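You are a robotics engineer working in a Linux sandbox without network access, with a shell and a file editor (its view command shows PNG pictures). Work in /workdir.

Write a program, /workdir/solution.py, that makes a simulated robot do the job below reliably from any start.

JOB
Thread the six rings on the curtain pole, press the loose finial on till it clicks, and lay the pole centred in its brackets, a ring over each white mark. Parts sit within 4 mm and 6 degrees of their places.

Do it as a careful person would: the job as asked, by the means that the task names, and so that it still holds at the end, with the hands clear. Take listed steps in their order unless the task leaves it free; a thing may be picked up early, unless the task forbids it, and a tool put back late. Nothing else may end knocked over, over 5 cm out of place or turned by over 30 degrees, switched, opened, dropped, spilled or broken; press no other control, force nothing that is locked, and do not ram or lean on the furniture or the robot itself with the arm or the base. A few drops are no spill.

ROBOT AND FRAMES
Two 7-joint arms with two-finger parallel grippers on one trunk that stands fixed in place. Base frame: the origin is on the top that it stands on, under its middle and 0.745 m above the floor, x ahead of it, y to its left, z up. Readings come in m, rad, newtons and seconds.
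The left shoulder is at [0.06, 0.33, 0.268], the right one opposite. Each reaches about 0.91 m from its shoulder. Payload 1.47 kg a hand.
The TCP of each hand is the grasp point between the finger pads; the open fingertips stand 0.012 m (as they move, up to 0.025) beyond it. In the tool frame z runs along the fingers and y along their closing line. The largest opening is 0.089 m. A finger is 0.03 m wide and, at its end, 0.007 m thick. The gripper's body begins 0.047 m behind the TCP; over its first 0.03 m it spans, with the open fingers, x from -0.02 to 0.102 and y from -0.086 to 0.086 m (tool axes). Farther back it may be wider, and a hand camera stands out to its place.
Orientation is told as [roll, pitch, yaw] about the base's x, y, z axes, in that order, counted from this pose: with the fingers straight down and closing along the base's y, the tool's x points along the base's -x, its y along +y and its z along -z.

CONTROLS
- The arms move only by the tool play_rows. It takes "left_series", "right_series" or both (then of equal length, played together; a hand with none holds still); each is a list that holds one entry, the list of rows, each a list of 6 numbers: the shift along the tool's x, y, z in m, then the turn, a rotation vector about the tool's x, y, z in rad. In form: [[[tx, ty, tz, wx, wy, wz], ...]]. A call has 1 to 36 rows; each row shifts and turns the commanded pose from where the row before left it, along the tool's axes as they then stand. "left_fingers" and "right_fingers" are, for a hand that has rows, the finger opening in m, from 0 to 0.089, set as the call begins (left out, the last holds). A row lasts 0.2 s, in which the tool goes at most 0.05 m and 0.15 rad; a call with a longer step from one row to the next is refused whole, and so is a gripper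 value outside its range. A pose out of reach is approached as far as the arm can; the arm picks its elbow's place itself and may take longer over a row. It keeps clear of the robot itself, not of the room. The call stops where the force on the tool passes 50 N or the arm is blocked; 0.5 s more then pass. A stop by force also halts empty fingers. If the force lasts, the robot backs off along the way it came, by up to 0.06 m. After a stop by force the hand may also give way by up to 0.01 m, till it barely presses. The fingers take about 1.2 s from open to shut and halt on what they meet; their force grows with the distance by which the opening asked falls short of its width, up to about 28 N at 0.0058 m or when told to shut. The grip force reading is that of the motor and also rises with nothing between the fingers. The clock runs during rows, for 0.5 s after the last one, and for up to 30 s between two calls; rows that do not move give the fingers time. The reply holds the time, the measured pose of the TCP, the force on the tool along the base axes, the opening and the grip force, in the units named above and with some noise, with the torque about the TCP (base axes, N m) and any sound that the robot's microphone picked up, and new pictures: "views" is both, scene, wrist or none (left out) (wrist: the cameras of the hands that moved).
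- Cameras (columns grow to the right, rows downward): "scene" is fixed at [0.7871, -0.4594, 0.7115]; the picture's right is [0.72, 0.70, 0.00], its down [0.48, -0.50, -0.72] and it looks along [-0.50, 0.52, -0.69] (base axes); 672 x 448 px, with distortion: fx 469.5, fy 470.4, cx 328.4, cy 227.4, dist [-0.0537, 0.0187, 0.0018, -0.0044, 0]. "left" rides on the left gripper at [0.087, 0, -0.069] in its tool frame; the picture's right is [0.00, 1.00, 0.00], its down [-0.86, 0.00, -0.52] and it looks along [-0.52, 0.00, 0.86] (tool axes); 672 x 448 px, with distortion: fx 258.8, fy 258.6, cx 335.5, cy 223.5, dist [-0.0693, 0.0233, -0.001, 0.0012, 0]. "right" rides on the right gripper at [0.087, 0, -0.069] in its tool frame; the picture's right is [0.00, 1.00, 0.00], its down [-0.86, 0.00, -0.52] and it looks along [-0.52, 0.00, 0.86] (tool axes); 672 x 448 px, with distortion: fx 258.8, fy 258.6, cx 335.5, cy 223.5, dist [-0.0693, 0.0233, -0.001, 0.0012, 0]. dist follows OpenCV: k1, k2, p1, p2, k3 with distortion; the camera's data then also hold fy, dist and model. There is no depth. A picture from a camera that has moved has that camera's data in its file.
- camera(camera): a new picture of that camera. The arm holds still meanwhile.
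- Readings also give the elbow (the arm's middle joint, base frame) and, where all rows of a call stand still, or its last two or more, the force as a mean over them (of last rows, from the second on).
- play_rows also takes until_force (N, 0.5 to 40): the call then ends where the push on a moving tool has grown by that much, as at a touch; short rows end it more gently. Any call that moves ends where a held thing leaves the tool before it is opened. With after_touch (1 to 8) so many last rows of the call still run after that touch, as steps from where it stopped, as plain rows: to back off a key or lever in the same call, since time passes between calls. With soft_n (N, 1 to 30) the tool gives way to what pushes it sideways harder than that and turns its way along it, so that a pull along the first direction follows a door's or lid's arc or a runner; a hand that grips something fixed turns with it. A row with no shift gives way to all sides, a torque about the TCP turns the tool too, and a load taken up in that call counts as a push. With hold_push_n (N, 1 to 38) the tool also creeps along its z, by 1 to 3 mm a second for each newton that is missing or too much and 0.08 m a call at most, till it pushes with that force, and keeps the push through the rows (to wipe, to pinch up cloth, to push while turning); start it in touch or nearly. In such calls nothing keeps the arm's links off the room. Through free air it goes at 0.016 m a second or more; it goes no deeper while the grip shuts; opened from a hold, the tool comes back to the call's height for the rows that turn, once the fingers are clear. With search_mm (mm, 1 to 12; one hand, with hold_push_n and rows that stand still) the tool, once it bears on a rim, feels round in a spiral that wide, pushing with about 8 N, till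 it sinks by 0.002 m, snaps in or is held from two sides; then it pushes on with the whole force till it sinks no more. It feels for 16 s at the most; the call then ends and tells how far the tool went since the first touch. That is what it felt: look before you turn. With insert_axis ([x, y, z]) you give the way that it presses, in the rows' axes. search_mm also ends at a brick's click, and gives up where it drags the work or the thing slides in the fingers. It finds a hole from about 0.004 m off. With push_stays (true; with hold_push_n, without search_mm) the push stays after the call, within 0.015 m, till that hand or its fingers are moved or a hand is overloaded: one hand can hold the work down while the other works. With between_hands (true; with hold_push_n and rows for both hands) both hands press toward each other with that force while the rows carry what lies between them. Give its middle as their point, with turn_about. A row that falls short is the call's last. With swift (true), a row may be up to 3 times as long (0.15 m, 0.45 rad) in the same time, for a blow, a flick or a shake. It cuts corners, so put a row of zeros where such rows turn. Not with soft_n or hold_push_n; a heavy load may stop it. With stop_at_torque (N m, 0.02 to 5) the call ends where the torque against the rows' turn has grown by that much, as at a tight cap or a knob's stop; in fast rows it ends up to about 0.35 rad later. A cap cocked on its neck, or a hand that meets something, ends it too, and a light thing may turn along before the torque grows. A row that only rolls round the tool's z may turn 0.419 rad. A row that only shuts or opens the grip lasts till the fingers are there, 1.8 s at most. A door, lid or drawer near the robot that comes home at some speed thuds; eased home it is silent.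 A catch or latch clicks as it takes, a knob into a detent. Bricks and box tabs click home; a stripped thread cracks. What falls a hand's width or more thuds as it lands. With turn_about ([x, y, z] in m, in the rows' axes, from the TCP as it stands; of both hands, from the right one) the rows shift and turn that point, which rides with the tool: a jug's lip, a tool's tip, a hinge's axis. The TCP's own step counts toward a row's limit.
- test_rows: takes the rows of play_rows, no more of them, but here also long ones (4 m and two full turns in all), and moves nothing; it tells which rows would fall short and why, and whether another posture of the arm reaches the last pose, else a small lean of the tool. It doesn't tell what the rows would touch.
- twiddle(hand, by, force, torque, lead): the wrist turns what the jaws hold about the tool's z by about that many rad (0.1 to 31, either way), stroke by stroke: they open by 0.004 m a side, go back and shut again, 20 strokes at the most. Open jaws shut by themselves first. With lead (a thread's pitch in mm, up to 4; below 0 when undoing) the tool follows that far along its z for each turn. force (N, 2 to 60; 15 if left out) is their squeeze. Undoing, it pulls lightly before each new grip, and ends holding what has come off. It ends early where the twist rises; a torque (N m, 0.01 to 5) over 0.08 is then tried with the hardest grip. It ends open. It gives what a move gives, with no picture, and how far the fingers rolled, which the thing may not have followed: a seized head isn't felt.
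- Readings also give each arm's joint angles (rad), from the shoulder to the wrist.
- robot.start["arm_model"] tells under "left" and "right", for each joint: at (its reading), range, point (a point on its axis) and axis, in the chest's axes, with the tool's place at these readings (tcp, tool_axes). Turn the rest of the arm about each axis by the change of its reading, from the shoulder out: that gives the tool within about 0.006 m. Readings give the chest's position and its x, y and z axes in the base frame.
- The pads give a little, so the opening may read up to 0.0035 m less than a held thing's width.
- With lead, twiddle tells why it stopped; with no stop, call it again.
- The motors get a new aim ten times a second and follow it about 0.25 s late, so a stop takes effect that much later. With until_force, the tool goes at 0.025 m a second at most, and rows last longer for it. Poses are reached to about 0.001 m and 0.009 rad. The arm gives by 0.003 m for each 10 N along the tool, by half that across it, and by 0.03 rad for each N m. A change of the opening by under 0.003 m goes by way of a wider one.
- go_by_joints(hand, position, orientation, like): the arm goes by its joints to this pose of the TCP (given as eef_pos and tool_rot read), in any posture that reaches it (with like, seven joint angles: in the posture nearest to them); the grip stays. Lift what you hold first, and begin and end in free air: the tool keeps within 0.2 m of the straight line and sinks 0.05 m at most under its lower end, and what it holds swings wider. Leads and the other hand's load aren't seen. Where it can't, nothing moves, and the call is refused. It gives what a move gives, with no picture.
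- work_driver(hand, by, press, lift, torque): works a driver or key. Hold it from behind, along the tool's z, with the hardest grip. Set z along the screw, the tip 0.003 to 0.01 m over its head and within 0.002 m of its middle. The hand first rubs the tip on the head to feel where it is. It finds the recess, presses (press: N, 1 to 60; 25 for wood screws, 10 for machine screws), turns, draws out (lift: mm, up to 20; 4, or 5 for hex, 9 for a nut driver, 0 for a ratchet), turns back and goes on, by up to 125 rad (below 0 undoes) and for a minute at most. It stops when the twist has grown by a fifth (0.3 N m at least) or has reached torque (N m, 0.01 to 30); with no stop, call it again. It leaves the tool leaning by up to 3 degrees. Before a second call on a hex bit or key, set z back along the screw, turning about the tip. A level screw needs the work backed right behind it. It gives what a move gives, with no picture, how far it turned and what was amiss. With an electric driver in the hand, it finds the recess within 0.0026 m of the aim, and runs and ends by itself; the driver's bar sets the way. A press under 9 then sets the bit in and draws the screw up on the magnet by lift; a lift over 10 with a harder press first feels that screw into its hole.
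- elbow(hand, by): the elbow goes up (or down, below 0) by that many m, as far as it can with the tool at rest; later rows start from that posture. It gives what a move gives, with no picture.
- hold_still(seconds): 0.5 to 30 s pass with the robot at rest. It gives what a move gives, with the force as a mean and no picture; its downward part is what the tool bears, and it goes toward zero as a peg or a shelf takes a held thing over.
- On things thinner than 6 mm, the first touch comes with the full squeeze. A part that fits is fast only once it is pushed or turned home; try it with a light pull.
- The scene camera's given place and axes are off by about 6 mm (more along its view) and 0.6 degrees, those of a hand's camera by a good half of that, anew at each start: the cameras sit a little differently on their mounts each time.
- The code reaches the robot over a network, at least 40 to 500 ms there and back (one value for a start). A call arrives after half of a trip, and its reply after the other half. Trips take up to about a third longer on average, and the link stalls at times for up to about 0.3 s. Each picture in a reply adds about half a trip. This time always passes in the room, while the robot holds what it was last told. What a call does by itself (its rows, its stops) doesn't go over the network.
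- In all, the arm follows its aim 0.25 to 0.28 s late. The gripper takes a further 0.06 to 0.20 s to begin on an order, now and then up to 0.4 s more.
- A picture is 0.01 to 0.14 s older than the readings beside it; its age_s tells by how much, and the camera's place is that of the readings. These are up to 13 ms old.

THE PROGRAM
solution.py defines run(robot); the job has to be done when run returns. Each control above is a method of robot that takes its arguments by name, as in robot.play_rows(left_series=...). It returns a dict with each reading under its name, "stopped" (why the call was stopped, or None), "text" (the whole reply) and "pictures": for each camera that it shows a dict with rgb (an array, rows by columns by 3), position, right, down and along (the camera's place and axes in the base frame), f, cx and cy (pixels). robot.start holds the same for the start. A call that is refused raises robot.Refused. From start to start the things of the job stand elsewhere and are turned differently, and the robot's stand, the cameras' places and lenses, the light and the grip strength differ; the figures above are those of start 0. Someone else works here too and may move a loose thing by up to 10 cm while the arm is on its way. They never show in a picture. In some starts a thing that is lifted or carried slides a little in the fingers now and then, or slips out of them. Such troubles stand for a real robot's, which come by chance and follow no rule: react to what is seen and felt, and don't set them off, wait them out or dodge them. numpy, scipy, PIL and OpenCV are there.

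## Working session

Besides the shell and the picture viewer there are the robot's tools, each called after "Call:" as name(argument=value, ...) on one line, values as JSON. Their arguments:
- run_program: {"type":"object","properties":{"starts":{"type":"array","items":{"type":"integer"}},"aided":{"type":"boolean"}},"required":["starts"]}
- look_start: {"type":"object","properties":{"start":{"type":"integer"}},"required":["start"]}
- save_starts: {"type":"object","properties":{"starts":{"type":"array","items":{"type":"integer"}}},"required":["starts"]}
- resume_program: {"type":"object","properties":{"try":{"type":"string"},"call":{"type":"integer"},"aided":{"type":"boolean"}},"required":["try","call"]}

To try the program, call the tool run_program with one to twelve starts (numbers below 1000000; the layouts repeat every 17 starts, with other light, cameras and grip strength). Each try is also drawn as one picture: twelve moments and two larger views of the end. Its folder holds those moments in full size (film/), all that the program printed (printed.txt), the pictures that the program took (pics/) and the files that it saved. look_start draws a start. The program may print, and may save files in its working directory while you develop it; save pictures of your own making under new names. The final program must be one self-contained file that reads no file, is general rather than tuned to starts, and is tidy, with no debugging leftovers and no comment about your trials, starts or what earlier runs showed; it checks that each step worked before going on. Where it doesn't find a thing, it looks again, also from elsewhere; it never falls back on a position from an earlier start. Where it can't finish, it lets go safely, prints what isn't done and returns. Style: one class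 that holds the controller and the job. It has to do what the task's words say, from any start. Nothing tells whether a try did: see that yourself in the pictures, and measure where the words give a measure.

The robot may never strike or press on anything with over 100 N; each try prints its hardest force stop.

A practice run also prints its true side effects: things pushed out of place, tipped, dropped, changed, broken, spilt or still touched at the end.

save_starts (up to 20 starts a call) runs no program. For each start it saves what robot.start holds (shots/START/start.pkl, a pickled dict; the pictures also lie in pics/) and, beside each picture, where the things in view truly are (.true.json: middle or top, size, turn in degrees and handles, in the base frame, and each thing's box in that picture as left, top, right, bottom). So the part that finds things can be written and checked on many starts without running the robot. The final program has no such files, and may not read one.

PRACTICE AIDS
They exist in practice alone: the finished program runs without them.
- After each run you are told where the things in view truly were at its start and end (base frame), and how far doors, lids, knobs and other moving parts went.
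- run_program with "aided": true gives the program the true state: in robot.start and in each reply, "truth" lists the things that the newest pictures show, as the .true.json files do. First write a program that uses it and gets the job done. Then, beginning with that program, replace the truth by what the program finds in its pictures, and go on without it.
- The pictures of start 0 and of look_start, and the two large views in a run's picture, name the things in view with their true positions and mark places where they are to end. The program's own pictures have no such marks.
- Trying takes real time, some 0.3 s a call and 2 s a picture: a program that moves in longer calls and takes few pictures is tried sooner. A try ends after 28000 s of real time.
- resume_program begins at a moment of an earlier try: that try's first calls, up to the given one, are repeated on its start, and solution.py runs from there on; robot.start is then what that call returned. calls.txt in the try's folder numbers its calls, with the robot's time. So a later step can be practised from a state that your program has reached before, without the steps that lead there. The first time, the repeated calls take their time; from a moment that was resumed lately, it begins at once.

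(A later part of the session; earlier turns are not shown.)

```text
start 4: the program ran to its end; ended at 593 s after 390 calls; force stops 0; side effects: none; picture: runs/020_start4/film.png
truly, at the start (base frame, m): curtain pole middle [0.531, -0.109, 0.037], turned 180.0 degrees; curtain ring middle [0.55, 0.24, 0.034], turned 0.0 degrees; curtain ring middle [0.508, 0.24, 0.034], turned 0.0 degrees; curtain ring middle [0.466, 0.24, 0.034], turned 0.0 degrees; curtain ring middle [0.424, 0.24, 0.034], turned 0.0 degrees; curtain ring middle [0.382, 0.24, 0.034], turned 0.0 degrees; curtain ring middle [0.34, 0.24, 0.034], turned 0.0 degrees; loose finial middle [0.48, -0.377, 0.037], turned 145.0 degrees; curtain batten middle [0.395, -0.09, 0.049], turned 90.0 degrees; blue work board middle [0.445, -0.09, 0.018], turned 90.0 degrees
truly, at the end (base frame, m): curtain pole middle [0.393, -0.107, 0.075], turned 180.0 degrees; curtain ring middle [0.393, -0.265, 0.064], turned -91.0 degrees; curtain ring middle [0.393, -0.179, 0.064], turned -92.0 degrees; curtain ring middle [0.393, -0.12, 0.064], turned -91.0 degrees; curtain ring middle [0.393, -0.059, 0.064], turned -90.0 degrees; curtain ring middle [0.393, 0.0, 0.064], turned -90.0 degrees; curtain ring middle [0.393, 0.085, 0.064], turned -91.0 degrees; loose finial middle [0.394, 0.132, 0.075], turned 180.0 degrees
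0, 180, 180]
[153 249s] round ('left', np.float64(-0.02899999999999993), 0) 0.49
[160 256s]  held pole tip moved [0.8 0.1 0.5] err [ 0.1 -0.2  0.5] tilt 89.9/90 yaw 90.2/-180.0 0.63
[171 275s]    off left [ 0.2  4.  -0.9] [-0.105, -0.375, 0.031, 2.323, 0.014, 1.192, -0.079]
[171 275s] laid [ 0.5 -0.2 75.3]
[179 282s] inspect [395.3 -90.   -0.3] shift 0.9 err [ 0.2 -0.1  0.3] tilt 90.0/90 yaw 90.1/-180.0
    y [-170.4    8.3   50.1   91.9  133.9  176.6] skew [2.1 1.3 0.5 1.8 0.9 2.9] roll [ 179.  179.  179.  177.  179. -178.] sc [63, 73, 71, 64, 69, 67] [47, 70, 81, 38, 17, 30]
    T [-170.    8.   50.   92.  134.  176.] yaw [-90.0, -89.0, -89.0, -90.0, -90.0, -88.0] tilt [179, 180, 180, 180, 180, 180]
[186 294s] round ('right', np.float64(-0.02899999999999993), 0) 0.52
[236 379s] inspect [394.6 -89.9  -2. ] shift -0.4 err [-0.  -0.3  0.2] tilt 89.9/90 yaw 90.0/-180.0
    y [-170.3    9.1   51.9   93.6  137.7  179.4] skew [2.8 0.4 1.  1.3 1.2 2.5] roll [-28. -34. -27. -33. -28. -54.] sc [65, 81, 76, 67, 73, 72] [16, 37, 64, 63, 10, 51]
    T [-170.1    8.9   51.9   93.9  137.9  178.9] yaw [-88.0, -89.0, -89.0, -89.0, -88.0, -91.0] tilt [25, 30, 30, 37, 54, 62]
[243 390s] round ('right', np.float64(-0.026999999999999927), 0) 0.47
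[261 416s] inspect [394.2 -90.   -2.4] shift 1.8 err [-0.8 -0.2  0. ] tilt 89.9/90 yaw 89.9/180.0
    y [-168.6   10.8   53.7   95.6  138.3  181.5] skew [1.9 0.6 0.5 1.1 0.7 2. ] roll [  2.   3.   0. -18.   2. -30.] sc [71, 77, 74, 65, 76, 72] [7, 56, 43, 42, 4, 49]
    T [-168.   11.   54.   96.  138.  181.] yaw [-89.0, -90.0, -89.0, -90.0, -90.0, -90.0] tilt [7, 4, 0, 15, 23, 35]
[346 536s]    off right [-4.6 -0.2  0.1] [-0.892, 0.248, 1.173, 2.072, -0.08, 1.442, 0.361]
[353 542s] inspect [394.4 -89.8  -2. ] shift 1.7 err [ 0.4 -0.1  0.3] tilt 89.9/90 yaw 89.8/180.0
    y [-175.2  -89.   -29.8   30.4   89.6  174. ] skew [0.9 1.5 1.3 1.  1.1 0.5] roll [ -4.  -4.  -4.   2. -23.  -9.] sc [66, 67, 82, 78, 67, 67] [13, 45, 21, 30, 64, 33]
    T [-175.2  -89.2  -30.2   30.8   89.8  173.8] yaw [-91.0, -92.0, -91.0, -90.0, -89.0, -90.0] tilt [6, 3, 3, 3, 24, 10]
[389 589s] inspect [394.1 -90.   -2.1] shift 1.7 err [ 0.1 -0.3  0.2] tilt 89.9/90 yaw 89.8/180.0
    y [-175.   -89.2  -29.7   30.3   90.2  175.4] skew [1.  1.  1.8 1.3 1.1 1. ] roll [-2. -3. -2. -2. -3. -2.] sc [69, 68, 81, 78, 66, 68] [8, 58, 21, 24, 56, 13]
    T [-175.  -89.  -30.   31.   90.  175.] yaw [-91.0, -92.0, -91.0, -90.0, -90.0, -91.0] tilt [5, 3, 3, 3, 2, 1]
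Done.

start 5: the program ran to its end; ended at 863 s after 482 calls; force stops 0; side effects: none; picture: runs/020_start5/film.png
truly, at the start (base frame, m): curtain pole middle [0.531, -0.159, 0.037], turned 180.0 degrees; curtain ring middle [0.55, 0.19, 0.034], turned 0.0 degrees; curtain ring middle [0.508, 0.19, 0.034], turned 0.0 degrees; curtain ring middle [0.466, 0.19, 0.034], turned 0.0 degrees; curtain ring middle [0.424, 0.19, 0.034], turned 0.0 degrees; curtain ring middle [0.382, 0.19, 0.034], turned 0.0 degrees; curtain ring middle [0.34, 0.19, 0.034], turned 0.0 degrees; loose finial middle [0.534, -0.444, 0.037], turned -83.0 degrees; curtain batten middle [0.395, -0.14, 0.049], turned 90.0 degrees; blue work board middle [0.445, -0.14, 0.018], turned 90.0 degrees
truly, at the end (base frame, m): curtain pole middle [0.392, -0.158, 0.075], turned -180.0 degrees; curtain ring middle [0.393, -0.314, 0.064], turned -90.0 degrees; curtain ring middle [0.391, -0.229, 0.064], turned -90.0 degrees; curtain ring middle [0.392, -0.171, 0.064], turned -90.0 degrees; curtain ring middle [0.392, -0.109, 0.064], turned -91.0 degrees; curtain ring middle [0.391, -0.049, 0.064], turned -90.0 degrees; curtain ring middle [0.39, 0.036, 0.064], turned -88.0 degrees; loose finial middle [0.391, 0.08, 0.075], turned -180.0 degrees
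0, 179, 177]
[331 594s]    off right [-3.7  1.7 -2.4] [-1.836, 1.339, 2.065, 1.97, -1.143, 1.915, 0.269]
[338 607s] round ('left', np.float64(-0.0009999999999999037), 0) 0.54
[345 616s]  held pole tip moved [ 1.1 -1.7  1.4] err [0.3 0.1 0.8] tilt 89.9/90 yaw 90.7/-179.0 0.54
[355 637s] laid [ 0.6 -0.3 76.6]
[358 641s]    off right [0.1 2.7 3.3] [-0.78, 1.166, 1.663, 1.88, -0.712, 1.751, 1.136]
[363 647s] inspect [ 392.3 -139.3   12.7] shift -0.2 err [-0.1 -0.5  0.2] tilt 90.0/90 yaw 90.7/-179.0
    y [-174.7  -90.   -30.8   30.    90.6  180.9] skew [1.  0.7 1.  1.9 1.3 1.6] roll [ 179.  174. -180.  179.  177. -172.] sc [66, 69, 78, 81, 64, 66] [51, 84, 68, 65, 34, 30]
    T [-174.7  -90.7  -31.7   30.3   90.3  180.3] yaw [-91.0, -90.0, -90.0, -89.0, -90.0, -88.0] tilt [180, 174, 180, 180, 180, 174]
[370 661s] round ('right', np.float64(-0.0009999999999999037), 0) 0.56
[413 752s]    off right [ 4.2  1.9 -0.7] [-1.169, 0.988, 1.642, 2.004, -0.661, 1.744, 0.789]
[420 760s] inspect [ 391.9 -139.3    9.4] shift -3.1 err [0.3 0.6 0.3] tilt 90.0/90 yaw 90.6/-180.0
    y [-178.1  -93.   -34.3   26.9   87.3  177.3] skew [2.  0.4 0.8 2.  1.5 0.7] roll [-10. -26.  -2.  -6. -12. -10.] sc [70, 66, 75, 80, 72, 70] [20, 65, 27, 32, 77, 23]
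    T [-177.7  -93.7  -34.7   27.3   87.3  176.3] yaw [-89.0, -90.0, -89.0, -89.0, -89.0, -89.0] tilt [8, 23, 9, 8, 13, 0]
[427 774s] round ('right', np.float64(-0.0009999999999999037), 0) 0.56
[442 799s]    off right [ 3.9  2.5 -2.1] [-0.323, 1.019, 1.407, 1.611, -0.569, 1.607, 1.155]
[445 802s] inspect [ 391.9 -139.3    9.2] shift -0.3 err [-0.6  0.4  0.6] tilt 90.0/90 yaw 90.6/-179.0
    y [-175.7  -90.4  -31.6   29.7   90.2  180.7] skew [2.4 1.  0.9 1.3 1.4 2.2] roll [-5. -5. -4. -6. -5. -5.] sc [69, 70, 79, 81, 68, 69] [12, 52, 32, 29, 39, 11]
    T [-175.7  -90.7  -31.7   29.3   89.3  179.3] yaw [-90.0, -89.0, -89.0, -89.0, -89.0, -89.0] tilt [6, 6, 6, 6, 6, 4]
[478 856s]    off right [-0.5 -1.8 -5.4] [-0.332, 0.946, 1.353, 1.651, -0.503, 1.557, 1.115]
[481 858s] inspect [ 392.  -139.2    9.1] shift -0.0 err [-0.1 -0.2  0.1] tilt 90.0/90 yaw 90.3/-180.0
    y [-175.2  -89.6  -30.5   30.1   90.7  175.9] skew [2.8 0.3 1.2 1.9 0.8 2.2] roll [-1. -1. -1. -1. -1. -1.] sc [70, 68, 83, 81, 72, 70] [8, 36, 19, 23, 47, 24]
    T [-174.8  -89.8  -31.8   30.2   90.2  175.2] yaw [-90.0, -90.0, -90.0, -91.0, -90.0, -88.0] tilt [0, 1, 0, 0, 0, 3]
[482 863s]    off right [ 3.2  2.6 -0.3] [-1.831, 1.304, 2.047, 1.955, -1.126, 1.89, 0.255]
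Done.

start 6: the program ran to its end; ended at 612 s after 378 calls; force stops 0; side effects: none; picture: runs/020_start6/film.png
truly, at the start (base frame, m): curtain pole middle [0.531, -0.109, 0.037], turned 180.0 degrees; curtain ring middle [0.55, 0.24, 0.034], turned 0.0 degrees; curtain ring middle [0.508, 0.24, 0.034], turned 0.0 degrees; curtain ring middle [0.466, 0.24, 0.034], turned 0.0 degrees; curtain ring middle [0.424, 0.24, 0.034], turned 0.0 degrees; curtain ring middle [0.382, 0.24, 0.034], turned 0.0 degrees; curtain ring middle [0.34, 0.24, 0.034], turned 0.0 degrees; loose finial middle [0.355, -0.538, 0.028], turned -49.0 degrees; curtain batten middle [0.395, -0.09, 0.049], turned 90.0 degrees; blue work board middle [0.445, -0.09, 0.018], turned 90.0 degrees
truly, at the end (base frame, m): curtain pole middle [0.394, -0.108, 0.075], turned -179.0 degrees; curtain ring middle [0.397, -0.265, 0.064], turned -90.0 degrees; curtain ring middle [0.396, -0.18, 0.064], turned -89.0 degrees; curtain ring middle [0.394, -0.12, 0.064], turned -89.0 degrees; curtain ring middle [0.392, -0.06, 0.064], turned -90.0 degrees; curtain ring middle [0.391, 0.0, 0.064], turned -90.0 degrees; curtain ring middle [0.392, 0.085, 0.064], turned -89.0 degrees; loose finial middle [0.39, 0.13, 0.075], turned -179.0 degrees
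9.  148.] sc [75, 66, 70, 73, 64, 81] [12, 61, 70, 33, 76, 82]
    T [-135.7   39.3   81.3  124.3  166.3  208.3] yaw [-90.0, -89.0, -88.0, -89.0, -88.0, -88.0] tilt [180, 180, 178, 179, 158, 150]
[155 268s] round ('left', np.float64(-0.03099999999999993), 0) 0.50
[162 276s]  held pole tip moved [-0.4 -0.9  2. ] err [-0.5  0.2  1. ] tilt 90.0/90 yaw 90.8/-179.0 0.59
[173 296s] laid [ 0.7 -1.1 75.9]
[181 304s] inspect [394.  -90.1  11.8] shift -0.3 err [-0.3 -0.5 -0.1] tilt 90.0/90 yaw 90.8/-179.0
    y [-168.3    6.9   49.    90.9  133.9  176.1] skew [0.6 0.9 1.4 2.  2.5 2.1] roll [-180.  179.  178.  177.  158.  149.] sc [66, 76, 71, 66, 71, 69] [51, 75, 77, 49, 63, 88]
    T [-167.9    7.1   49.1   91.1  134.1  176.1] yaw [-90.0, -89.0, -87.0, -89.0, -87.0, -87.0] tilt [180, 180, 179, 180, 158, 150]
[188 317s] round ('right', np.float64(-0.02899999999999993), 0) 0.50
[238 405s] inspect [393.5 -90.   16.7] shift 2.2 err [-0.2  0.2  0. ] tilt 90.0/90 yaw 91.0/-179.0
    y [-168.3   10.    52.8   93.9  137.7  180.4] skew [1.8 1.4 0.1 2.  0.4 0.7] roll [-12. -10. -12. -13. -12. -45.] sc [69, 78, 74, 71, 75, 70] [9, 28, 24, 36, 4, 48]
    T [-168.   10.   53.   94.  138.  181.] yaw [-90.0, -89.0, -89.0, -89.0, -89.0, -89.0] tilt [8, 9, 9, 12, 30, 50]
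[245 418s] round ('right', np.float64(-0.02899999999999993), 0) 0.47
[263 442s] inspect [393.5 -90.1  16.8] shift 0.5 err [-0.2 -0.6 -0. ] tilt 90.0/90 yaw 91.1/-179.0
    y [-170.1    7.9   51.    92.2  136.   178.7] skew [1.7 0.6 0.3 1.9 1.  1.4] roll [  0.  -2.   0.   0.   0. -24.] sc [67, 79, 73, 66, 76, 68] [21, 40, 28, 36, 0, 43]
    T [-169.9    8.1   51.1   93.1  136.1  179.1] yaw [-90.0, -89.0, -89.0, -89.0, -89.0, -89.0] tilt [0, 0, 0, 0, 12, 30]
[355 578s] inspect [393.5 -90.1  16.8] shift 0.5 err [-0.4 -0.7 -0.1] tilt 90.0/90 yaw 91.1/-179.0
    y [-175.6  -90.1  -30.3   30.1   90.   175.2] skew [2.  0.8 0.9 1.3 1.9 0.7] roll [ 0. -2.  1. -1. -9.  0.] sc [71, 67, 78, 82, 70, 66] [15, 40, 52, 33, 63, 24]
    T [-174.9  -89.9  -29.9   30.1   90.1  175.1] yaw [-90.0, -89.0, -89.0, -90.0, -90.0, -89.0] tilt [0, 0, 0, 0, 10, 14]
[377 608s] inspect [393.6 -90.   16.5] shift 0.5 err [-0.1 -0.6  0.1] tilt 90.0/90 yaw 91.1/-179.0
    y [-175.4  -90.3  -30.2   30.    90.2  174.7] skew [0.6 0.3 1.  1.5 1.5 1.1] roll [-1.  0. -2.  0. -4. -1.] sc [71, 67, 79, 82, 69, 68] [16, 50, 26, 26, 36, 24]
    T [-175.  -90.  -30.   30.   90.  175.] yaw [-90.0, -89.0, -89.0, -90.0, -90.0, -89.0] tilt [0, 0, 0, 0, 3, 14]
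Done.

start 8: the program ran to its end; ended at 159 s after 97 calls; force stops 0; side effects: cp pole is still touched; pressed on wally- with the arm or base; picture: runs/020_start8/film.png
truly, at the start (base frame, m): curtain pole middle [0.531, -0.159, 0.037], turned 180.0 degrees; curtain ring middle [0.55, 0.19, 0.034], turned 0.0 degrees; curtain ring middle [0.508, 0.19, 0.034], turned 0.0 degrees; curtain ring middle [0.466, 0.19, 0.034], turned 0.0 degrees; curtain ring middle [0.424, 0.19, 0.034], turned 0.0 degrees; curtain ring middle [0.382, 0.19, 0.034], turned 0.0 degrees; curtain ring middle [0.34, 0.19, 0.034], turned 0.0 degrees; loose finial middle [0.315, -0.216, 0.037], turned 178.0 degrees; curtain batten middle [0.395, -0.14, 0.049], turned 90.0 degrees; blue work board middle [0.445, -0.14, 0.018], turned 90.0 degrees
truly, at the end (base frame, m): curtain pole middle [0.535, 0.188, 0.033], turned -88.0 degrees; curtain ring middle [0.55, 0.19, 0.034], turned 0.0 degrees; curtain ring middle [0.508, 0.19, 0.034], turned 0.0 degrees; curtain ring middle [0.466, 0.19, 0.034], turned 0.0 degrees; curtain ring middle [0.424, 0.19, 0.034], turned 0.0 degrees; curtain ring middle [0.382, 0.19, 0.034], turned 0.0 degrees; curtain ring middle [0.34, 0.19, 0.034], turned 0.0 degrees; loose finial middle [0.315, -0.216, 0.037], turned 178.0 degrees; curtain batten middle [0.395, -0.14, 0.049], turned 90.0 degrees; blue work board middle [0.445, -0.14, 0.018], turned 90.0 degrees
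[13 26s]    off right [-2.7  1.7 -3.8] [-1.023, -0.122, 0.396, 2.082, 0.056, 1.178, -0.654]
[22 44s] survey [ 394.5 -139.8   -1.5] {'left': array([ 0. ,  1.6, -4.2,  1. , -2.6, -1.2]), 'right': array([-0.6,  1.4, -1.7,  0. , -2.6, -2.8])} {'right': array([-17.5,  -4.2], dtype=float32), 'left': array([-16.4,  -5.2], dtype=float32)}
[29 54s] rack [ 50.5 330.4  30.5] [-1000.      1.9    -0. ] [95.1 71.7 83.2 85.3 54.6 69. ]
[35 60s] pole [136.2  -0.5  37.1] err [-0.3 -0.3  0.1] tilt 90.1/90 yaw 89.9/180.0 0.71 0.91
[42 72s] round ('left', -0.07, 30) 0.80
[49 87s]  held pole tip moved [0.1 0.1 1. ] err [1.1 0.4 0.9] tilt 90.0/90 yaw -180.0/-91.0 0.74
[55 93s]  held pole tip moved [ 1.1  0.1 -1.3] err [ 1.5  1.2 -0.2] tilt 90.0/90 yaw -179.9/-91.0 0.71
[61 103s]  held pole tip moved [ 0.7 -0.2 -1. ] err [ 2.2  0.7 -0.6] tilt 90.1/90 yaw 179.5/-93.0 0.69
[67 113s]  held pole tip moved [ 1.8  0.4 -3.8] err [ 1.6  0.8 -0.4] tilt 90.6/90 yaw 179.9/-88.0 0.74
[67 113s] threaded [-33.4   8.6  50.6  92.6 134.6 176.6] [68.2 54.5 73.5 60.3 53.1 42.1] [1.9 1.6 1.2 0.9 0.7 0.7]
[70 120s]    off right [ 1.4 -3.3  2.9] [-0.449, -0.627, 0.929, 2.648, 0.592, 0.99, 0.023]
Setback: the right arm was stopped (stopped in row 4 (right hand): the arm was blocked (upper arm on something outside); the commanded pose is now the measured one).
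Setback: the right arm was stopped (stopped in row 4 (right hand): the arm was blocked (upper arm on something outside); the commanded pose is now the measured one).
Setback: the right arm was stopped (stopped in row 4 (right hand): the arm was blocked (upper arm on something outside); the commanded pose is now the measured one).
[83 139s]    off right [-4.1  0.5  0.2] [-0.569, -0.295, 0.33, 2.262, 0.105, 1.159, -0.297]
Setback: the right arm was stopped (stopped in row 4 (right hand): the arm was blocked (upper arm on something outside); the commanded pose is now the measured one).
[90 149s]    off right [-5.1  1.3 -3.1] [-0.195, -0.499, 0.73, 2.679, 0.419, 0.894, 0.199]
Setback: the right arm was stopped (stopped in row 4 (right hand): the arm was blocked (upper arm on something outside); the commanded pose is now the measured one).
[95 156s]    off right [-3.  -3.2 -0.9] [-0.131, -0.476, 0.639, 2.681, 0.36, 0.894, 0.218]
Setback: the right arm was stopped (stopped in row 4 (right hand): the arm was blocked (upper arm on something outside); the commanded pose is now the measured one).

start 9: the program ran to its end; ended at 532 s after 357 calls; force stops 0; side effects: none; picture: runs/020_start9/film.png
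truly, at the start (base frame, m): curtain pole middle [0.481, -0.209, 0.037], turned 180.0 degrees; curtain ring middle [0.5, 0.14, 0.034], turned 0.0 degrees; curtain ring middle [0.458, 0.14, 0.034], turned 0.0 degrees; curtain ring middle [0.416, 0.14, 0.034], turned 0.0 degrees; curtain ring middle [0.374, 0.14, 0.034], turned 0.0 degrees; curtain ring middle [0.332, 0.14, 0.034], turned 0.0 degrees; curtain ring middle [0.29, 0.14, 0.034], turned 0.0 degrees; loose finial middle [0.451, -0.478, 0.037], turned 176.0 degrees; curtain batten middle [0.345, -0.19, 0.049], turned 90.0 degrees; blue work board middle [0.395, -0.19, 0.018], turned 90.0 degrees
truly, at the end (base frame, m): curtain pole middle [0.342, -0.207, 0.075], turned 180.0 degrees; curtain ring middle [0.34, -0.366, 0.064], turned -89.0 degrees; curtain ring middle [0.341, -0.28, 0.064], turned -91.0 degrees; curtain ring middle [0.342, -0.219, 0.064], turned -92.0 degrees; curtain ring middle [0.342, -0.16, 0.064], turned -90.0 degrees; curtain ring middle [0.341, -0.1, 0.064], turned -91.0 degrees; curtain ring middle [0.342, -0.015, 0.064], turned -90.0 degrees; loose finial middle [0.343, 0.031, 0.075], turned 0.0 degrees
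0.3 -0.1  9.2] [0.9, 0.2, -2.1] [0.02, 0.02, 0.25]
Setback: the pole came down on something.
[133 212s]  held pole tip moved [  0.3   0.2 -12.9] err [-0.3 -0.6  1.6] tilt 92.6/93 yaw 88.9/-167.0 0.68
[143 230s] laid [ 1.  32.4 76.8]
[151 237s] inspect [ 344.3 -190.4   -2.3] shift 33.2 err [-0.7 -0.2  0.5] tilt 89.9/90 yaw 89.6/180.0
    y [ -1.6  40.3  82.3 124.3 167.4 210. ] skew [0.8 2.  1.2 2.7 1.5 2.9] roll [179. 178. 179. 178. 179. 178.] sc [75, 68, 71, 72, 58, 75] [47, 36, 56, 17, 27, 23]
    T [ -0.6  41.4  83.4 125.4 167.4 209.4] yaw [-90.0, -90.0, -90.0, -91.0, -90.0, -90.0] tilt [180, 180, 180, 180, 180, 180]
[173 265s] inspect [ 344.5 -190.5   -2.3] shift 33.2 err [-0.6 -0.3  0.3] tilt 89.9/90 yaw 89.6/180.0
    y [-137.    40.3   82.6  124.1  167.5  209.9] skew [0.4 1.  1.2 2.6 2.6 2.9] roll [ 179.  179.  178.  179. -180.  178.] sc [77, 70, 73, 73, 61, 75] [8, 56, 58, 21, 26, 27]
    T [-136.5   41.5   83.5  125.5  167.5  209.5] yaw [-90.0, -90.0, -90.0, -91.0, -90.0, -90.0] tilt [180, 180, 180, 180, 180, 180]
[181 279s] round ('left', np.float64(-0.02899999999999993), 0) 0.54
[188 287s]  held pole tip moved [-1.2  0.   1.2] err [-0.8 -1.3  0.7] tilt 89.7/90 yaw 90.1/180.0 0.61
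[199 305s] laid [-0.4 -0.2 76.7]
[207 312s] inspect [ 344.3 -190.6   -2.3] shift 1.7 err [-0.7 -0.9  0.2] tilt 89.9/90 yaw 89.9/180.0
    y [-168.5    8.9   51.2   93.4  135.4  177.8] skew [0.6 0.3 1.1 2.2 0.8 1.7] roll [ 179.  179. -180.  179.  179.  179.] sc [66, 76, 71, 72, 67, 68] [42, 56, 61, 52, 11, 19]
    T [-168.4    9.6   51.6   93.6  135.6  177.6] yaw [-90.0, -90.0, -90.0, -90.0, -89.0, -90.0] tilt [180, 180, 180, 180, 180, 180]
[214 324s] round ('right', np.float64(-0.02899999999999993), 0) 0.51
[264 407s] inspect [ 342.6 -190.6   -3.6] shift 1.7 err [-0.  -0.9  0.4] tilt 90.0/90 yaw 89.9/180.0
    y [-168.4    9.    50.8   92.8  135.6  177.9] skew [0.7 0.8 0.7 1.5 0.6 2.6] roll [ 0. -1. -2.  1. -1. -1.] sc [68, 80, 75, 75, 76, 68] [27, 36, 38, 31, 0, 12]
    T [-168.4    9.6   51.6   93.6  135.6  177.6] yaw [-90.0, -90.0, -90.0, -90.0, -90.0, -90.0] tilt [0, 0, 0, 0, 0, 0]
[356 528s] inspect [ 342.5 -190.5   -3.8] shift 1.7 err [-0.1 -0.9  0.4] tilt 90.0/90 yaw 89.9/180.0
    y [-176.3  -90.3  -29.2   29.4   89.4  175.2] skew [2.  1.1 2.5 1.3 1.7 1.6] roll [ 0.  1.  0.  0. -1.  0.] sc [68, 67, 78, 81, 74, 70] [11, 42, 18, 9, 43, 11]
    T [-175.5  -89.5  -28.5   30.5   90.5  175.5] yaw [-89.0, -91.0, -92.0, -90.0, -91.0, -90.0] tilt [0, 0, 0, 0, 0, 0]
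Done.

start 11: the program ran to its end; ended at 556 s after 336 calls; force stops 0; side effects: none; picture: runs/020_start11/film.png
truly, at the start (base frame, m): curtain pole middle [0.481, -0.209, 0.037], turned 180.0 degrees; curtain ring middle [0.5, 0.14, 0.034], turned 0.0 degrees; curtain ring middle [0.458, 0.14, 0.034], turned 0.0 degrees; curtain ring middle [0.416, 0.14, 0.034], turned 0.0 degrees; curtain ring middle [0.374, 0.14, 0.034], turned 0.0 degrees; curtain ring middle [0.332, 0.14, 0.034], turned 0.0 degrees; curtain ring middle [0.29, 0.14, 0.034], turned 0.0 degrees; loose finial middle [0.416, -0.378, 0.037], turned -31.0 degrees; curtain batten middle [0.345, -0.19, 0.049], turned 90.0 degrees; blue work board middle [0.395, -0.19, 0.018], turned 90.0 degrees
truly, at the end (base frame, m): curtain pole middle [0.345, -0.21, 0.075], turned -180.0 degrees; curtain ring middle [0.345, -0.365, 0.064], turned -91.0 degrees; curtain ring middle [0.345, -0.28, 0.064], turned -89.0 degrees; curtain ring middle [0.344, -0.221, 0.064], turned -90.0 degrees; curtain ring middle [0.345, -0.16, 0.064], turned -91.0 degrees; curtain ring middle [0.344, -0.1, 0.064], turned -91.0 degrees; curtain ring middle [0.345, -0.015, 0.064], turned -90.0 degrees; loose finial middle [0.345, 0.029, 0.075], turned 180.0 degrees
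29, 39, 47]
    T [ -5.6  36.4  78.4 120.4 163.4 205.4] yaw [-90.0, -89.0, -90.0, -89.0, -88.0, -89.0] tilt [180, 180, 180, 180, 180, 180]
[145 254s] inspect [ 345.1 -190.4   -0.3] shift 29.6 err [-0.8 -0.9  0.1] tilt 90.1/90 yaw 90.1/-180.0
    y [-136.9   36.5   78.8  120.4  163.   205.4] skew [0.5 1.  0.8 3.4 2.4 1.8] roll [ 179. -180. -180.  178. -180.  178.] sc [78, 67, 70, 74, 64, 75] [12, 61, 60, 30, 39, 53]
    T [-136.6   36.4   78.4  120.4  163.4  205.4] yaw [-89.0, -89.0, -90.0, -89.0, -88.0, -89.0] tilt [176, 180, 180, 180, 180, 180]
[153 269s] round ('left', np.float64(-0.02899999999999993), 0) 0.58
[160 277s]  held pole tip moved [ 0.   0.6 -0.6] err [-0.4 -0.2 -0.9] tilt 90.0/90 yaw 89.9/180.0 0.64
[170 296s]    off left [-3.7 -2.4 -1.3] [0.297, -0.548, -0.026, 2.456, -0.01, 1.232, 0.281]
[170 296s] laid [ 0.3 -1.2 74.2]
[178 305s] inspect [ 345.1 -190.5    0.2] shift -3.0 err [ 0.1 -0.5  0.2] tilt 90.1/90 yaw 90.3/-180.0
    y [-170.3    4.    45.8   87.6  130.3  172.2] skew [2.7 1.  0.2 2.8 1.9 2.8] roll [ 174.  179.  179. -179. -179.  178.] sc [63, 74, 69, 64, 67, 66] [55, 55, 64, 42, 26, 51]
    T [-169.5    3.5   46.5   88.5  130.5  172.5] yaw [-90.0, -89.0, -90.0, -89.0, -88.0, -89.0] tilt [174, 180, 180, 180, 180, 179]
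[185 317s] round ('right', np.float64(-0.02899999999999993), 0) 0.53
[235 406s] inspect [ 345.2 -190.7   -0.7] shift -0.5 err [ 0.1 -0.2 -0. ] tilt 90.1/90 yaw 90.0/180.0
    y [-167.7    6.9   48.5   90.8  133.8  175.9] skew [2.8 2.2 0.8 1.6 0.9 1.1] roll [-2. -2. -2. -1. -2. -2.] sc [68, 79, 71, 65, 76, 68] [7, 16, 24, 28, 1, 16]
    T [-167.3    6.7   48.7   91.7  133.7  175.7] yaw [-90.0, -90.0, -90.0, -90.0, -89.0, -90.0] tilt [8, 0, 0, 0, 0, 0]
[313 522s] inspect [ 345.  -190.6   -0.6] shift -0.6 err [-0.1 -0.2  0.1] tilt 90.1/90 yaw 90.0/-180.0
    y [-175.   -89.7  -30.9   29.7   90.8  175.8] skew [3.8 1.7 0.3 1.1 1.4 1.3] roll [ 0.  0. -2.  0.  1.  0.] sc [68, 65, 79, 81, 65, 68] [9, 54, 32, 18, 52, 23]
    T [-174.4  -89.4  -30.4   30.6   90.6  175.6] yaw [-90.0, -89.0, -90.0, -91.0, -91.0, -90.0] tilt [13, 0, 1, 7, 0, 0]
[335 552s] inspect [ 345.2 -190.5   -0.7] shift -0.6 err [ 0.1 -0.1 -0.1] tilt 90.1/90 yaw 90.0/-180.0
    y [-175.3  -89.6  -30.5   29.8   90.8  175.4] skew [4.  1.5 1.4 1.4 1.4 0.2] roll [-1. -1. -1. -5. -1. -1.] sc [68, 64, 78, 81, 66, 70] [14, 48, 13, 30, 42, 16]
    T [-174.5  -89.5  -30.5   30.5   90.5  175.5] yaw [-91.0, -89.0, -90.0, -91.0, -91.0, -90.0] tilt [7, 0, 1, 7, 0, 0]
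Done.

start 13: the program ran to its end; ended at 490 s after 330 calls; force stops 0; side effects: none; picture: runs/020_start13/film.png
truly, at the start (base frame, m): curtain pole middle [0.531, -0.159, 0.037], turned 180.0 degrees; curtain ring middle [0.55, 0.19, 0.034], turned 0.0 degrees; curtain ring middle [0.508, 0.19, 0.034], turned 0.0 degrees; curtain ring middle [0.466, 0.19, 0.034], turned 0.0 degrees; curtain ring middle [0.424, 0.19, 0.034], turned 0.0 degrees; curtain ring middle [0.382, 0.19, 0.034], turned 0.0 degrees; curtain ring middle [0.34, 0.19, 0.034], turned 0.0 degrees; loose finial middle [0.324, -0.292, 0.037], turned 61.0 degrees; curtain batten middle [0.395, -0.14, 0.049], turned 90.0 degrees; blue work board middle [0.445, -0.14, 0.018], turned 90.0 degrees
truly, at the end (base frame, m): curtain pole middle [0.394, -0.158, 0.075], turned 180.0 degrees; curtain ring middle [0.393, -0.314, 0.064], turned -91.0 degrees; curtain ring middle [0.393, -0.229, 0.064], turned -91.0 degrees; curtain ring middle [0.395, -0.17, 0.064], turned -90.0 degrees; curtain ring middle [0.395, -0.11, 0.064], turned -89.0 degrees; curtain ring middle [0.394, -0.049, 0.064], turned -90.0 degrees; curtain ring middle [0.394, 0.035, 0.064], turned -90.0 degrees; loose finial middle [0.396, 0.081, 0.075], turned 0.0 degrees
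 shift 32.2 err [-0.3 -0.4  0.2] tilt 89.9/90 yaw 89.8/180.0
    y [ -1.3  40.5  82.4 124.3 167.3 210.4] skew [0.3 1.5 1.7 3.  1.7 4.6] roll [ 179.  179. -174.  179. -180.  176.] sc [78, 70, 68, 74, 60, 75] [76, 68, 31, 21, 31, 30]
    T [ -1.4  40.6  82.6 124.6 166.6 208.6] yaw [-91.0, -91.0, -91.0, -91.0, -90.0, -90.0] tilt [180, 180, 180, 180, 179, 180]
[145 228s]    off right [-3.4 -3.1  0.1] [-0.178, -0.616, 0.663, 2.466, 0.387, 1.208, 0.246]
[146 228s] inspect [ 394.8 -139.8    1.4] shift 32.0 err [-0.6 -0.8  0.2] tilt 89.9/90 yaw 89.9/180.0
    y [-136.6   40.9   82.7  124.3  167.2  210.2] skew [0.9 1.  1.5 2.6 2.2 3.6] roll [-180. -180.  179.  150. -179. -180.] sc [72, 71, 69, 72, 59, 74] [20, 61, 32, 28, 27, 34]
    T [-136.2   40.8   82.8  124.8  166.8  209.8] yaw [-91.0, -91.0, -91.0, -91.0, -90.0, -90.0] tilt [180, 180, 180, 180, 179, 179]
[147 231s]    off right [ 5.3 -0.3  1.2] [-0.56, -0.096, -0.031, 2.053, -0.003, 1.183, -0.592]
[154 242s] round ('left', np.float64(-0.02899999999999993), 0) 0.50
[161 249s]  held pole tip moved [-1.2 -0.3  1.4] err [ 0.4 -0.3  1.7] tilt 90.1/90 yaw 90.4/-179.0 0.62
[169 262s]    touch left [ 0.7 -0.5  1.4] [-0.8, 0.4, -0.4] [0.25, -0.01, 0.04]
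[172 267s] laid [ 0.7 -0.5 76.5]
[180 275s] inspect [ 394.2 -139.7    0.2] shift 1.2 err [0.1 0.5 0.1] tilt 90.0/90 yaw 89.9/180.0
    y [-168.6    9.8   51.1   94.2  135.7  178.5] skew [1.3 2.2 1.6 3.8 0.6 3. ] roll [ 179.  179.  178.  177.  179. -179.] sc [66, 74, 75, 63, 65, 70] [49, 72, 63, 32, 17, 34]
    T [-168.3    9.7   51.7   93.7  135.7  177.7] yaw [-91.0, -91.0, -91.0, -91.0, -90.0, -90.0] tilt [180, 180, 180, 180, 180, 180]
[187 286s] round ('right', np.float64(-0.02899999999999993), 0) 0.48
[237 366s] inspect [ 394.  -139.7   -2.8] shift 0.6 err [ 0.1 -0.1  0.2] tilt 89.9/90 yaw 89.8/180.0
    y [-169.2    8.6   50.7   92.8  134.9  177.9] skew [0.9 0.6 0.8 1.  0.6 1.9] roll [ 0.  1. -1.  0.  0.  0.] sc [66, 78, 75, 68, 76, 70] [20, 41, 30, 49, 1, 15]
    T [-169.3    8.7   50.7   92.7  134.7  177.7] yaw [-91.0, -90.0, -90.0, -90.0, -91.0, -91.0] tilt [3, 0, 0, 0, 0, 0]
[329 486s] inspect [ 394.2 -139.7   -2.5] shift 0.7 err [ 0.4 -0.1  0.5] tilt 89.9/90 yaw 89.8/180.0
    y [-174.1  -89.   -29.7   29.6   90.5  175.2] skew [0.8 1.  1.3 2.8 1.6 0.3] roll [-2. -5. -2. -2.  1. -2.] sc [70, 65, 79, 80, 65, 68] [12, 61, 24, 19, 37, 19]
    T [-174.3  -89.3  -30.3   29.7   90.7  174.7] yaw [-91.0, -91.0, -90.0, -89.0, -90.0, -90.0] tilt [6, 3, 0, 0, 0, 0]
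Done.

start 14: the program ran to its end; ended at 280 s after 165 calls; force stops 0; side effects: pressed on wallx- with the arm or base; picture: runs/020_start14/film.png
truly, at the start (base frame, m): curtain pole middle [0.431, -0.159, 0.037], turned 180.0 degrees; curtain ring middle [0.45, 0.19, 0.034], turned 0.0 degrees; curtain ring middle [0.408, 0.19, 0.034], turned 0.0 degrees; curtain ring middle [0.366, 0.19, 0.034], turned 0.0 degrees; curtain ring middle [0.324, 0.19, 0.034], turned 0.0 degrees; curtain ring middle [0.282, 0.19, 0.034], turned 0.0 degrees; curtain ring middle [0.24, 0.19, 0.034], turned 0.0 degrees; loose finial middle [0.408, -0.508, 0.037], turned -85.0 degrees; curtain batten middle [0.295, -0.14, 0.049], turned 90.0 degrees; blue work board middle [0.345, -0.14, 0.018], turned 90.0 degrees
truly, at the end (base frame, m): curtain pole middle [0.275, -0.128, 0.061], turned -143.0 degrees; curtain ring middle [0.278, -0.144, 0.06], turned -79.0 degrees; curtain ring middle [0.273, -0.103, 0.054], turned -80.0 degrees; curtain ring middle [0.26, -0.039, 0.047], turned -122.0 degrees; curtain ring middle [0.25, 0.029, 0.041], turned -108.0 degrees; curtain ring middle [0.252, 0.042, 0.043], turned -111.0 degrees; curtain ring middle [0.244, 0.084, 0.031], turned -123.0 degrees; loose finial middle [0.247, 0.107, 0.029], turned -170.0 degrees; curtain batten middle [0.295, -0.14, 0.049], turned 90.0 degrees; blue work board middle [0.345, -0.14, 0.018], turned 90.0 degrees
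9/-91.0 0.75
[61 107s]  held pole tip moved [ 0.4  0.5 -0.8] err [ 0.  -1.6 -0. ] tilt 90.0/90 yaw -179.9/-90.0 0.74
[67 118s]  held pole tip moved [-0.3 -0.3 -0.6] err [-0.1 -0.9  0.6] tilt 90.3/90 yaw 180.0/-89.0 0.75
[67 118s] threaded [-34.7   7.3  49.3  91.3 133.3 175.3] [65.3 59.1 72.1 59.4 68.9 75.8] [1.4 1.6 1.8 2.  2.2 2.5]
[68 123s]    off right [ 0.6 -4.2  0. ] [-0.63, -0.634, 0.283, 2.513, 0.175, 1.248, -0.457]
[73 127s] finial [ 112.6 -367.9   48.3] err [-0.4 -0.7  0.3] tilt 0.0/0 0.89 0.70
[81 140s] took finial 0.90
[91 159s]  held finial moved [ 0.6  0.3 -0.1] [ 2.1 -0.1  0.8] err [ 0.7 -0.4 -0.3] tilt 91.1/90 0.62
[91 159s]  held pole tip moved [-1.2  0.9 -2.2] err [-0.   0.8 -1. ] tilt 90.2/90 yaw -90.1/0.0 0.29
[96 168s]    touch right [ -0.8 -19.8  -0.9] [0.4, -1.0, -0.6] [0.01, 0.0, 0.02]
[96 168s]   depth -1.3 False [0.4, -1.0, -0.6]
[96 168s]   depth -1.3 False [0.4, -1.0, -0.6]
[96 168s]   depth -1.3 False [0.4, -1.0, -0.6]
   >> [101] heard: snap
[102 180s]    touch right [ 1.  -2.5 -0.1] [0.1, -1.5, -0.3] [-0.13, -0.02, -0.09]
[102 180s]   depth 16.9 True [0.1, -1.5, -0.3]
[111 199s]  held pole tip moved [ -1.4  -5.8 -62.8] err [-1.  -0.8 -0.5] tilt 102.1/102 yaw 90.1/-130.0 0.62
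[119 211s]    touch left [-0.1 -0.9 16.7] [0.2, 0.5, -2.2] [-0.03, -0.01, -0.12]
Setback: the pole came down on something.
[125 219s]  held pole tip moved [ 0.5 -0.2  2.3] err [-0.7 -1.1 -0.1] tilt 89.6/90 yaw 92.6/-180.0 0.70
[133 232s]    touch left [-1.2 -0.3 18.3] [-1.3, 1.1, -1.3] [-0.11, -0.01, 0.27]
Setback: the pole came down on something.
[139 239s]  held pole tip moved [-0.3 -0.2 -2.9] err [-0.3 -0.9  0.3] tilt 90.6/91 yaw 92.4/-175.0 0.69
Setback: the left arm was stopped (stopped in row 8 (left hand): the arm was blocked (forearm on something outside); the commanded pose is now the measured one).
[153 263s]    off right [ 3.7 -1.1  1.5] [-0.106, -0.131, 0.602, 2.314, 0.258, 1.403, 0.276]
Setback: the right arm was stopped (stopped in row 5 (left hand): the arm was blocked (forearm on something outside); the commanded pose is now the measured one).
Setback: the right arm was stopped (stopped in row 5 (left hand): the arm was blocked (hand on the other arm); the commanded pose is now the measured one).
[161 275s]    off right [ 1.3 -1.6  5.1] [-0.202, -0.244, 0.356, 2.419, 0.084, 1.45, 0.002]
Setback: the right arm was stopped (stopped in row 5 (left hand): the arm was blocked (hand on the other arm); the commanded pose is now the measured one).

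start 15: the program ran to its end; ended at 584 s after 389 calls; force stops 0; side effects: none; picture: runs/020_start15/film.png
truly, at the start (base frame, m): curtain pole middle [0.531, -0.159, 0.037], turned 180.0 degrees; curtain ring middle [0.55, 0.19, 0.034], turned 0.0 degrees; curtain ring middle [0.508, 0.19, 0.034], turned 0.0 degrees; curtain ring middle [0.466, 0.19, 0.034], turned 0.0 degrees; curtain ring middle [0.424, 0.19, 0.034], turned 0.0 degrees; curtain ring middle [0.382, 0.19, 0.034], turned 0.0 degrees; curtain ring middle [0.34, 0.19, 0.034], turned 0.0 degrees; loose finial middle [0.412, -0.602, 0.028], turned 13.0 degrees; curtain batten middle [0.395, -0.14, 0.049], turned 90.0 degrees; blue work board middle [0.445, -0.14, 0.018], turned 90.0 degrees
truly, at the end (base frame, m): curtain pole middle [0.394, -0.157, 0.075], turned 0.0 degrees; curtain ring middle [0.395, -0.315, 0.064], turned -90.0 degrees; curtain ring middle [0.395, -0.23, 0.064], turned -89.0 degrees; curtain ring middle [0.395, -0.17, 0.064], turned -90.0 degrees; curtain ring middle [0.393, -0.11, 0.064], turned -90.0 degrees; curtain ring middle [0.394, -0.05, 0.064], turned -89.0 degrees; curtain ring middle [0.391, 0.034, 0.064], turned -90.0 degrees; loose finial middle [0.393, 0.081, 0.075], turned -180.0 degrees
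 1.147, -0.412]
[154 250s] round ('left', np.float64(-0.02899999999999993), 0) 0.56
[161 258s]  held pole tip moved [-4.6 -0.5 -1.8] err [-2.3 -0.5 -0.3] tilt 90.3/90 yaw 91.0/-179.0 0.63
[171 276s] laid [ 0.7 -0.1 74.8]
[178 283s]    off right [-3.1 -3.8 -0.1] [0.045, -0.555, 0.482, 2.487, 0.271, 1.164, 0.342]
[179 283s] inspect [ 393.6 -140.2    4.8] shift 0.5 err [-0.9 -0.7 -0.1] tilt 90.0/90 yaw 90.3/-180.0
    y [-169.     8.2   50.2   92.9  135.7  178.1] skew [2.1 1.  0.7 2.  2.6 2.6] roll [-180.  179. -180. -175. -180. -180.] sc [63, 73, 71, 63, 65, 67] [51, 82, 93, 46, 15, 18]
    T [-167.8    8.2   50.2   93.2  135.2  178.2] yaw [-91.0, -90.0, -89.0, -87.0, -92.0, -92.0] tilt [180, 180, 180, 175, 170, 170]
[186 295s] round ('right', np.float64(-0.02899999999999993), 0) 0.55
[236 377s] inspect [ 394.1 -140.2    4. ] shift -2.4 err [-0.5 -0.7 -0.2] tilt 90.0/90 yaw 90.2/0.0
    y [-171.8    4.9   47.6   89.9  133.5  177.6] skew [1.8 2.7 0.1 1.6 0.5 2.1] roll [ 0. -1.  0.  0.  0.  0.] sc [65, 79, 71, 67, 77, 67] [15, 47, 45, 12, 9, 1]
    T [-170.8    5.2   48.2   90.2  134.2  177.2] yaw [-89.0, -88.0, -89.0, -90.0, -90.0, -89.0] tilt [0, 0, 2, 13, 24, 30]
[243 389s] round ('right', np.float64(-0.02899999999999993), 0) 0.57
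[261 410s] inspect [ 393.8 -140.2    2.4] shift 1.2 err [-0.6 -1.  -0.1] tilt 90.0/90 yaw 90.4/0.0
    y [-167.9    8.5   51.3   93.   137.1  181.3] skew [0.9 2.5 0.2 0.6 0.3 3. ] roll [1. 1. 2. 1. 1. 1.] sc [67, 80, 72, 67, 76, 71] [17, 39, 33, 12, 8, 3]
    T [-167.8    9.2   51.2   93.2  137.2  181.2] yaw [-89.0, -87.0, -89.0, -90.0, -90.0, -88.0] tilt [0, 0, 2, 13, 24, 30]
[352 534s] inspect [ 393.7 -140.1    3.2] shift 1.3 err [-1.  -0.8 -0.1] tilt 90.0/90 yaw 90.3/0.0
    y [-176.   -90.3  -30.9   28.8   91.3  173.9] skew [2.5 0.8 0.9 0.7 1.9 0.5] roll [-1.  0. -1. 11.  6. -1.] sc [71, 66, 76, 81, 66, 68] [20, 51, 43, 34, 35, 8]
    T [-174.9  -89.9  -29.9   29.1   91.1  174.1] yaw [-90.0, -89.0, -90.0, -90.0, -91.0, -90.0] tilt [0, 0, 0, 11, 7, 30]
[387 580s]    off right [-3.5  2.2 -0.3] [-0.379, -0.728, 0.822, 2.449, 0.538, 1.278, 0.133]
[388 580s] inspect [ 393.8 -140.1    3.3] shift 1.3 err [-0.6 -0.8  0.3] tilt 90.0/90 yaw 90.2/0.0
    y [-175.6  -90.   -30.3   29.4   89.6  173.8] skew [0.4 0.6 1.5 0.9 1.3 0.8] roll [-1.  0. -1.  1. -1. -1.] sc [69, 66, 80, 82, 65, 69] [18, 49, 24, 29, 66, 8]
    T [-174.9  -89.9  -29.9   30.1   90.1  174.1] yaw [-90.0, -89.0, -90.0, -90.0, -89.0, -90.0] tilt [0, 0, 0, 0, 0, 30]
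Done.
```

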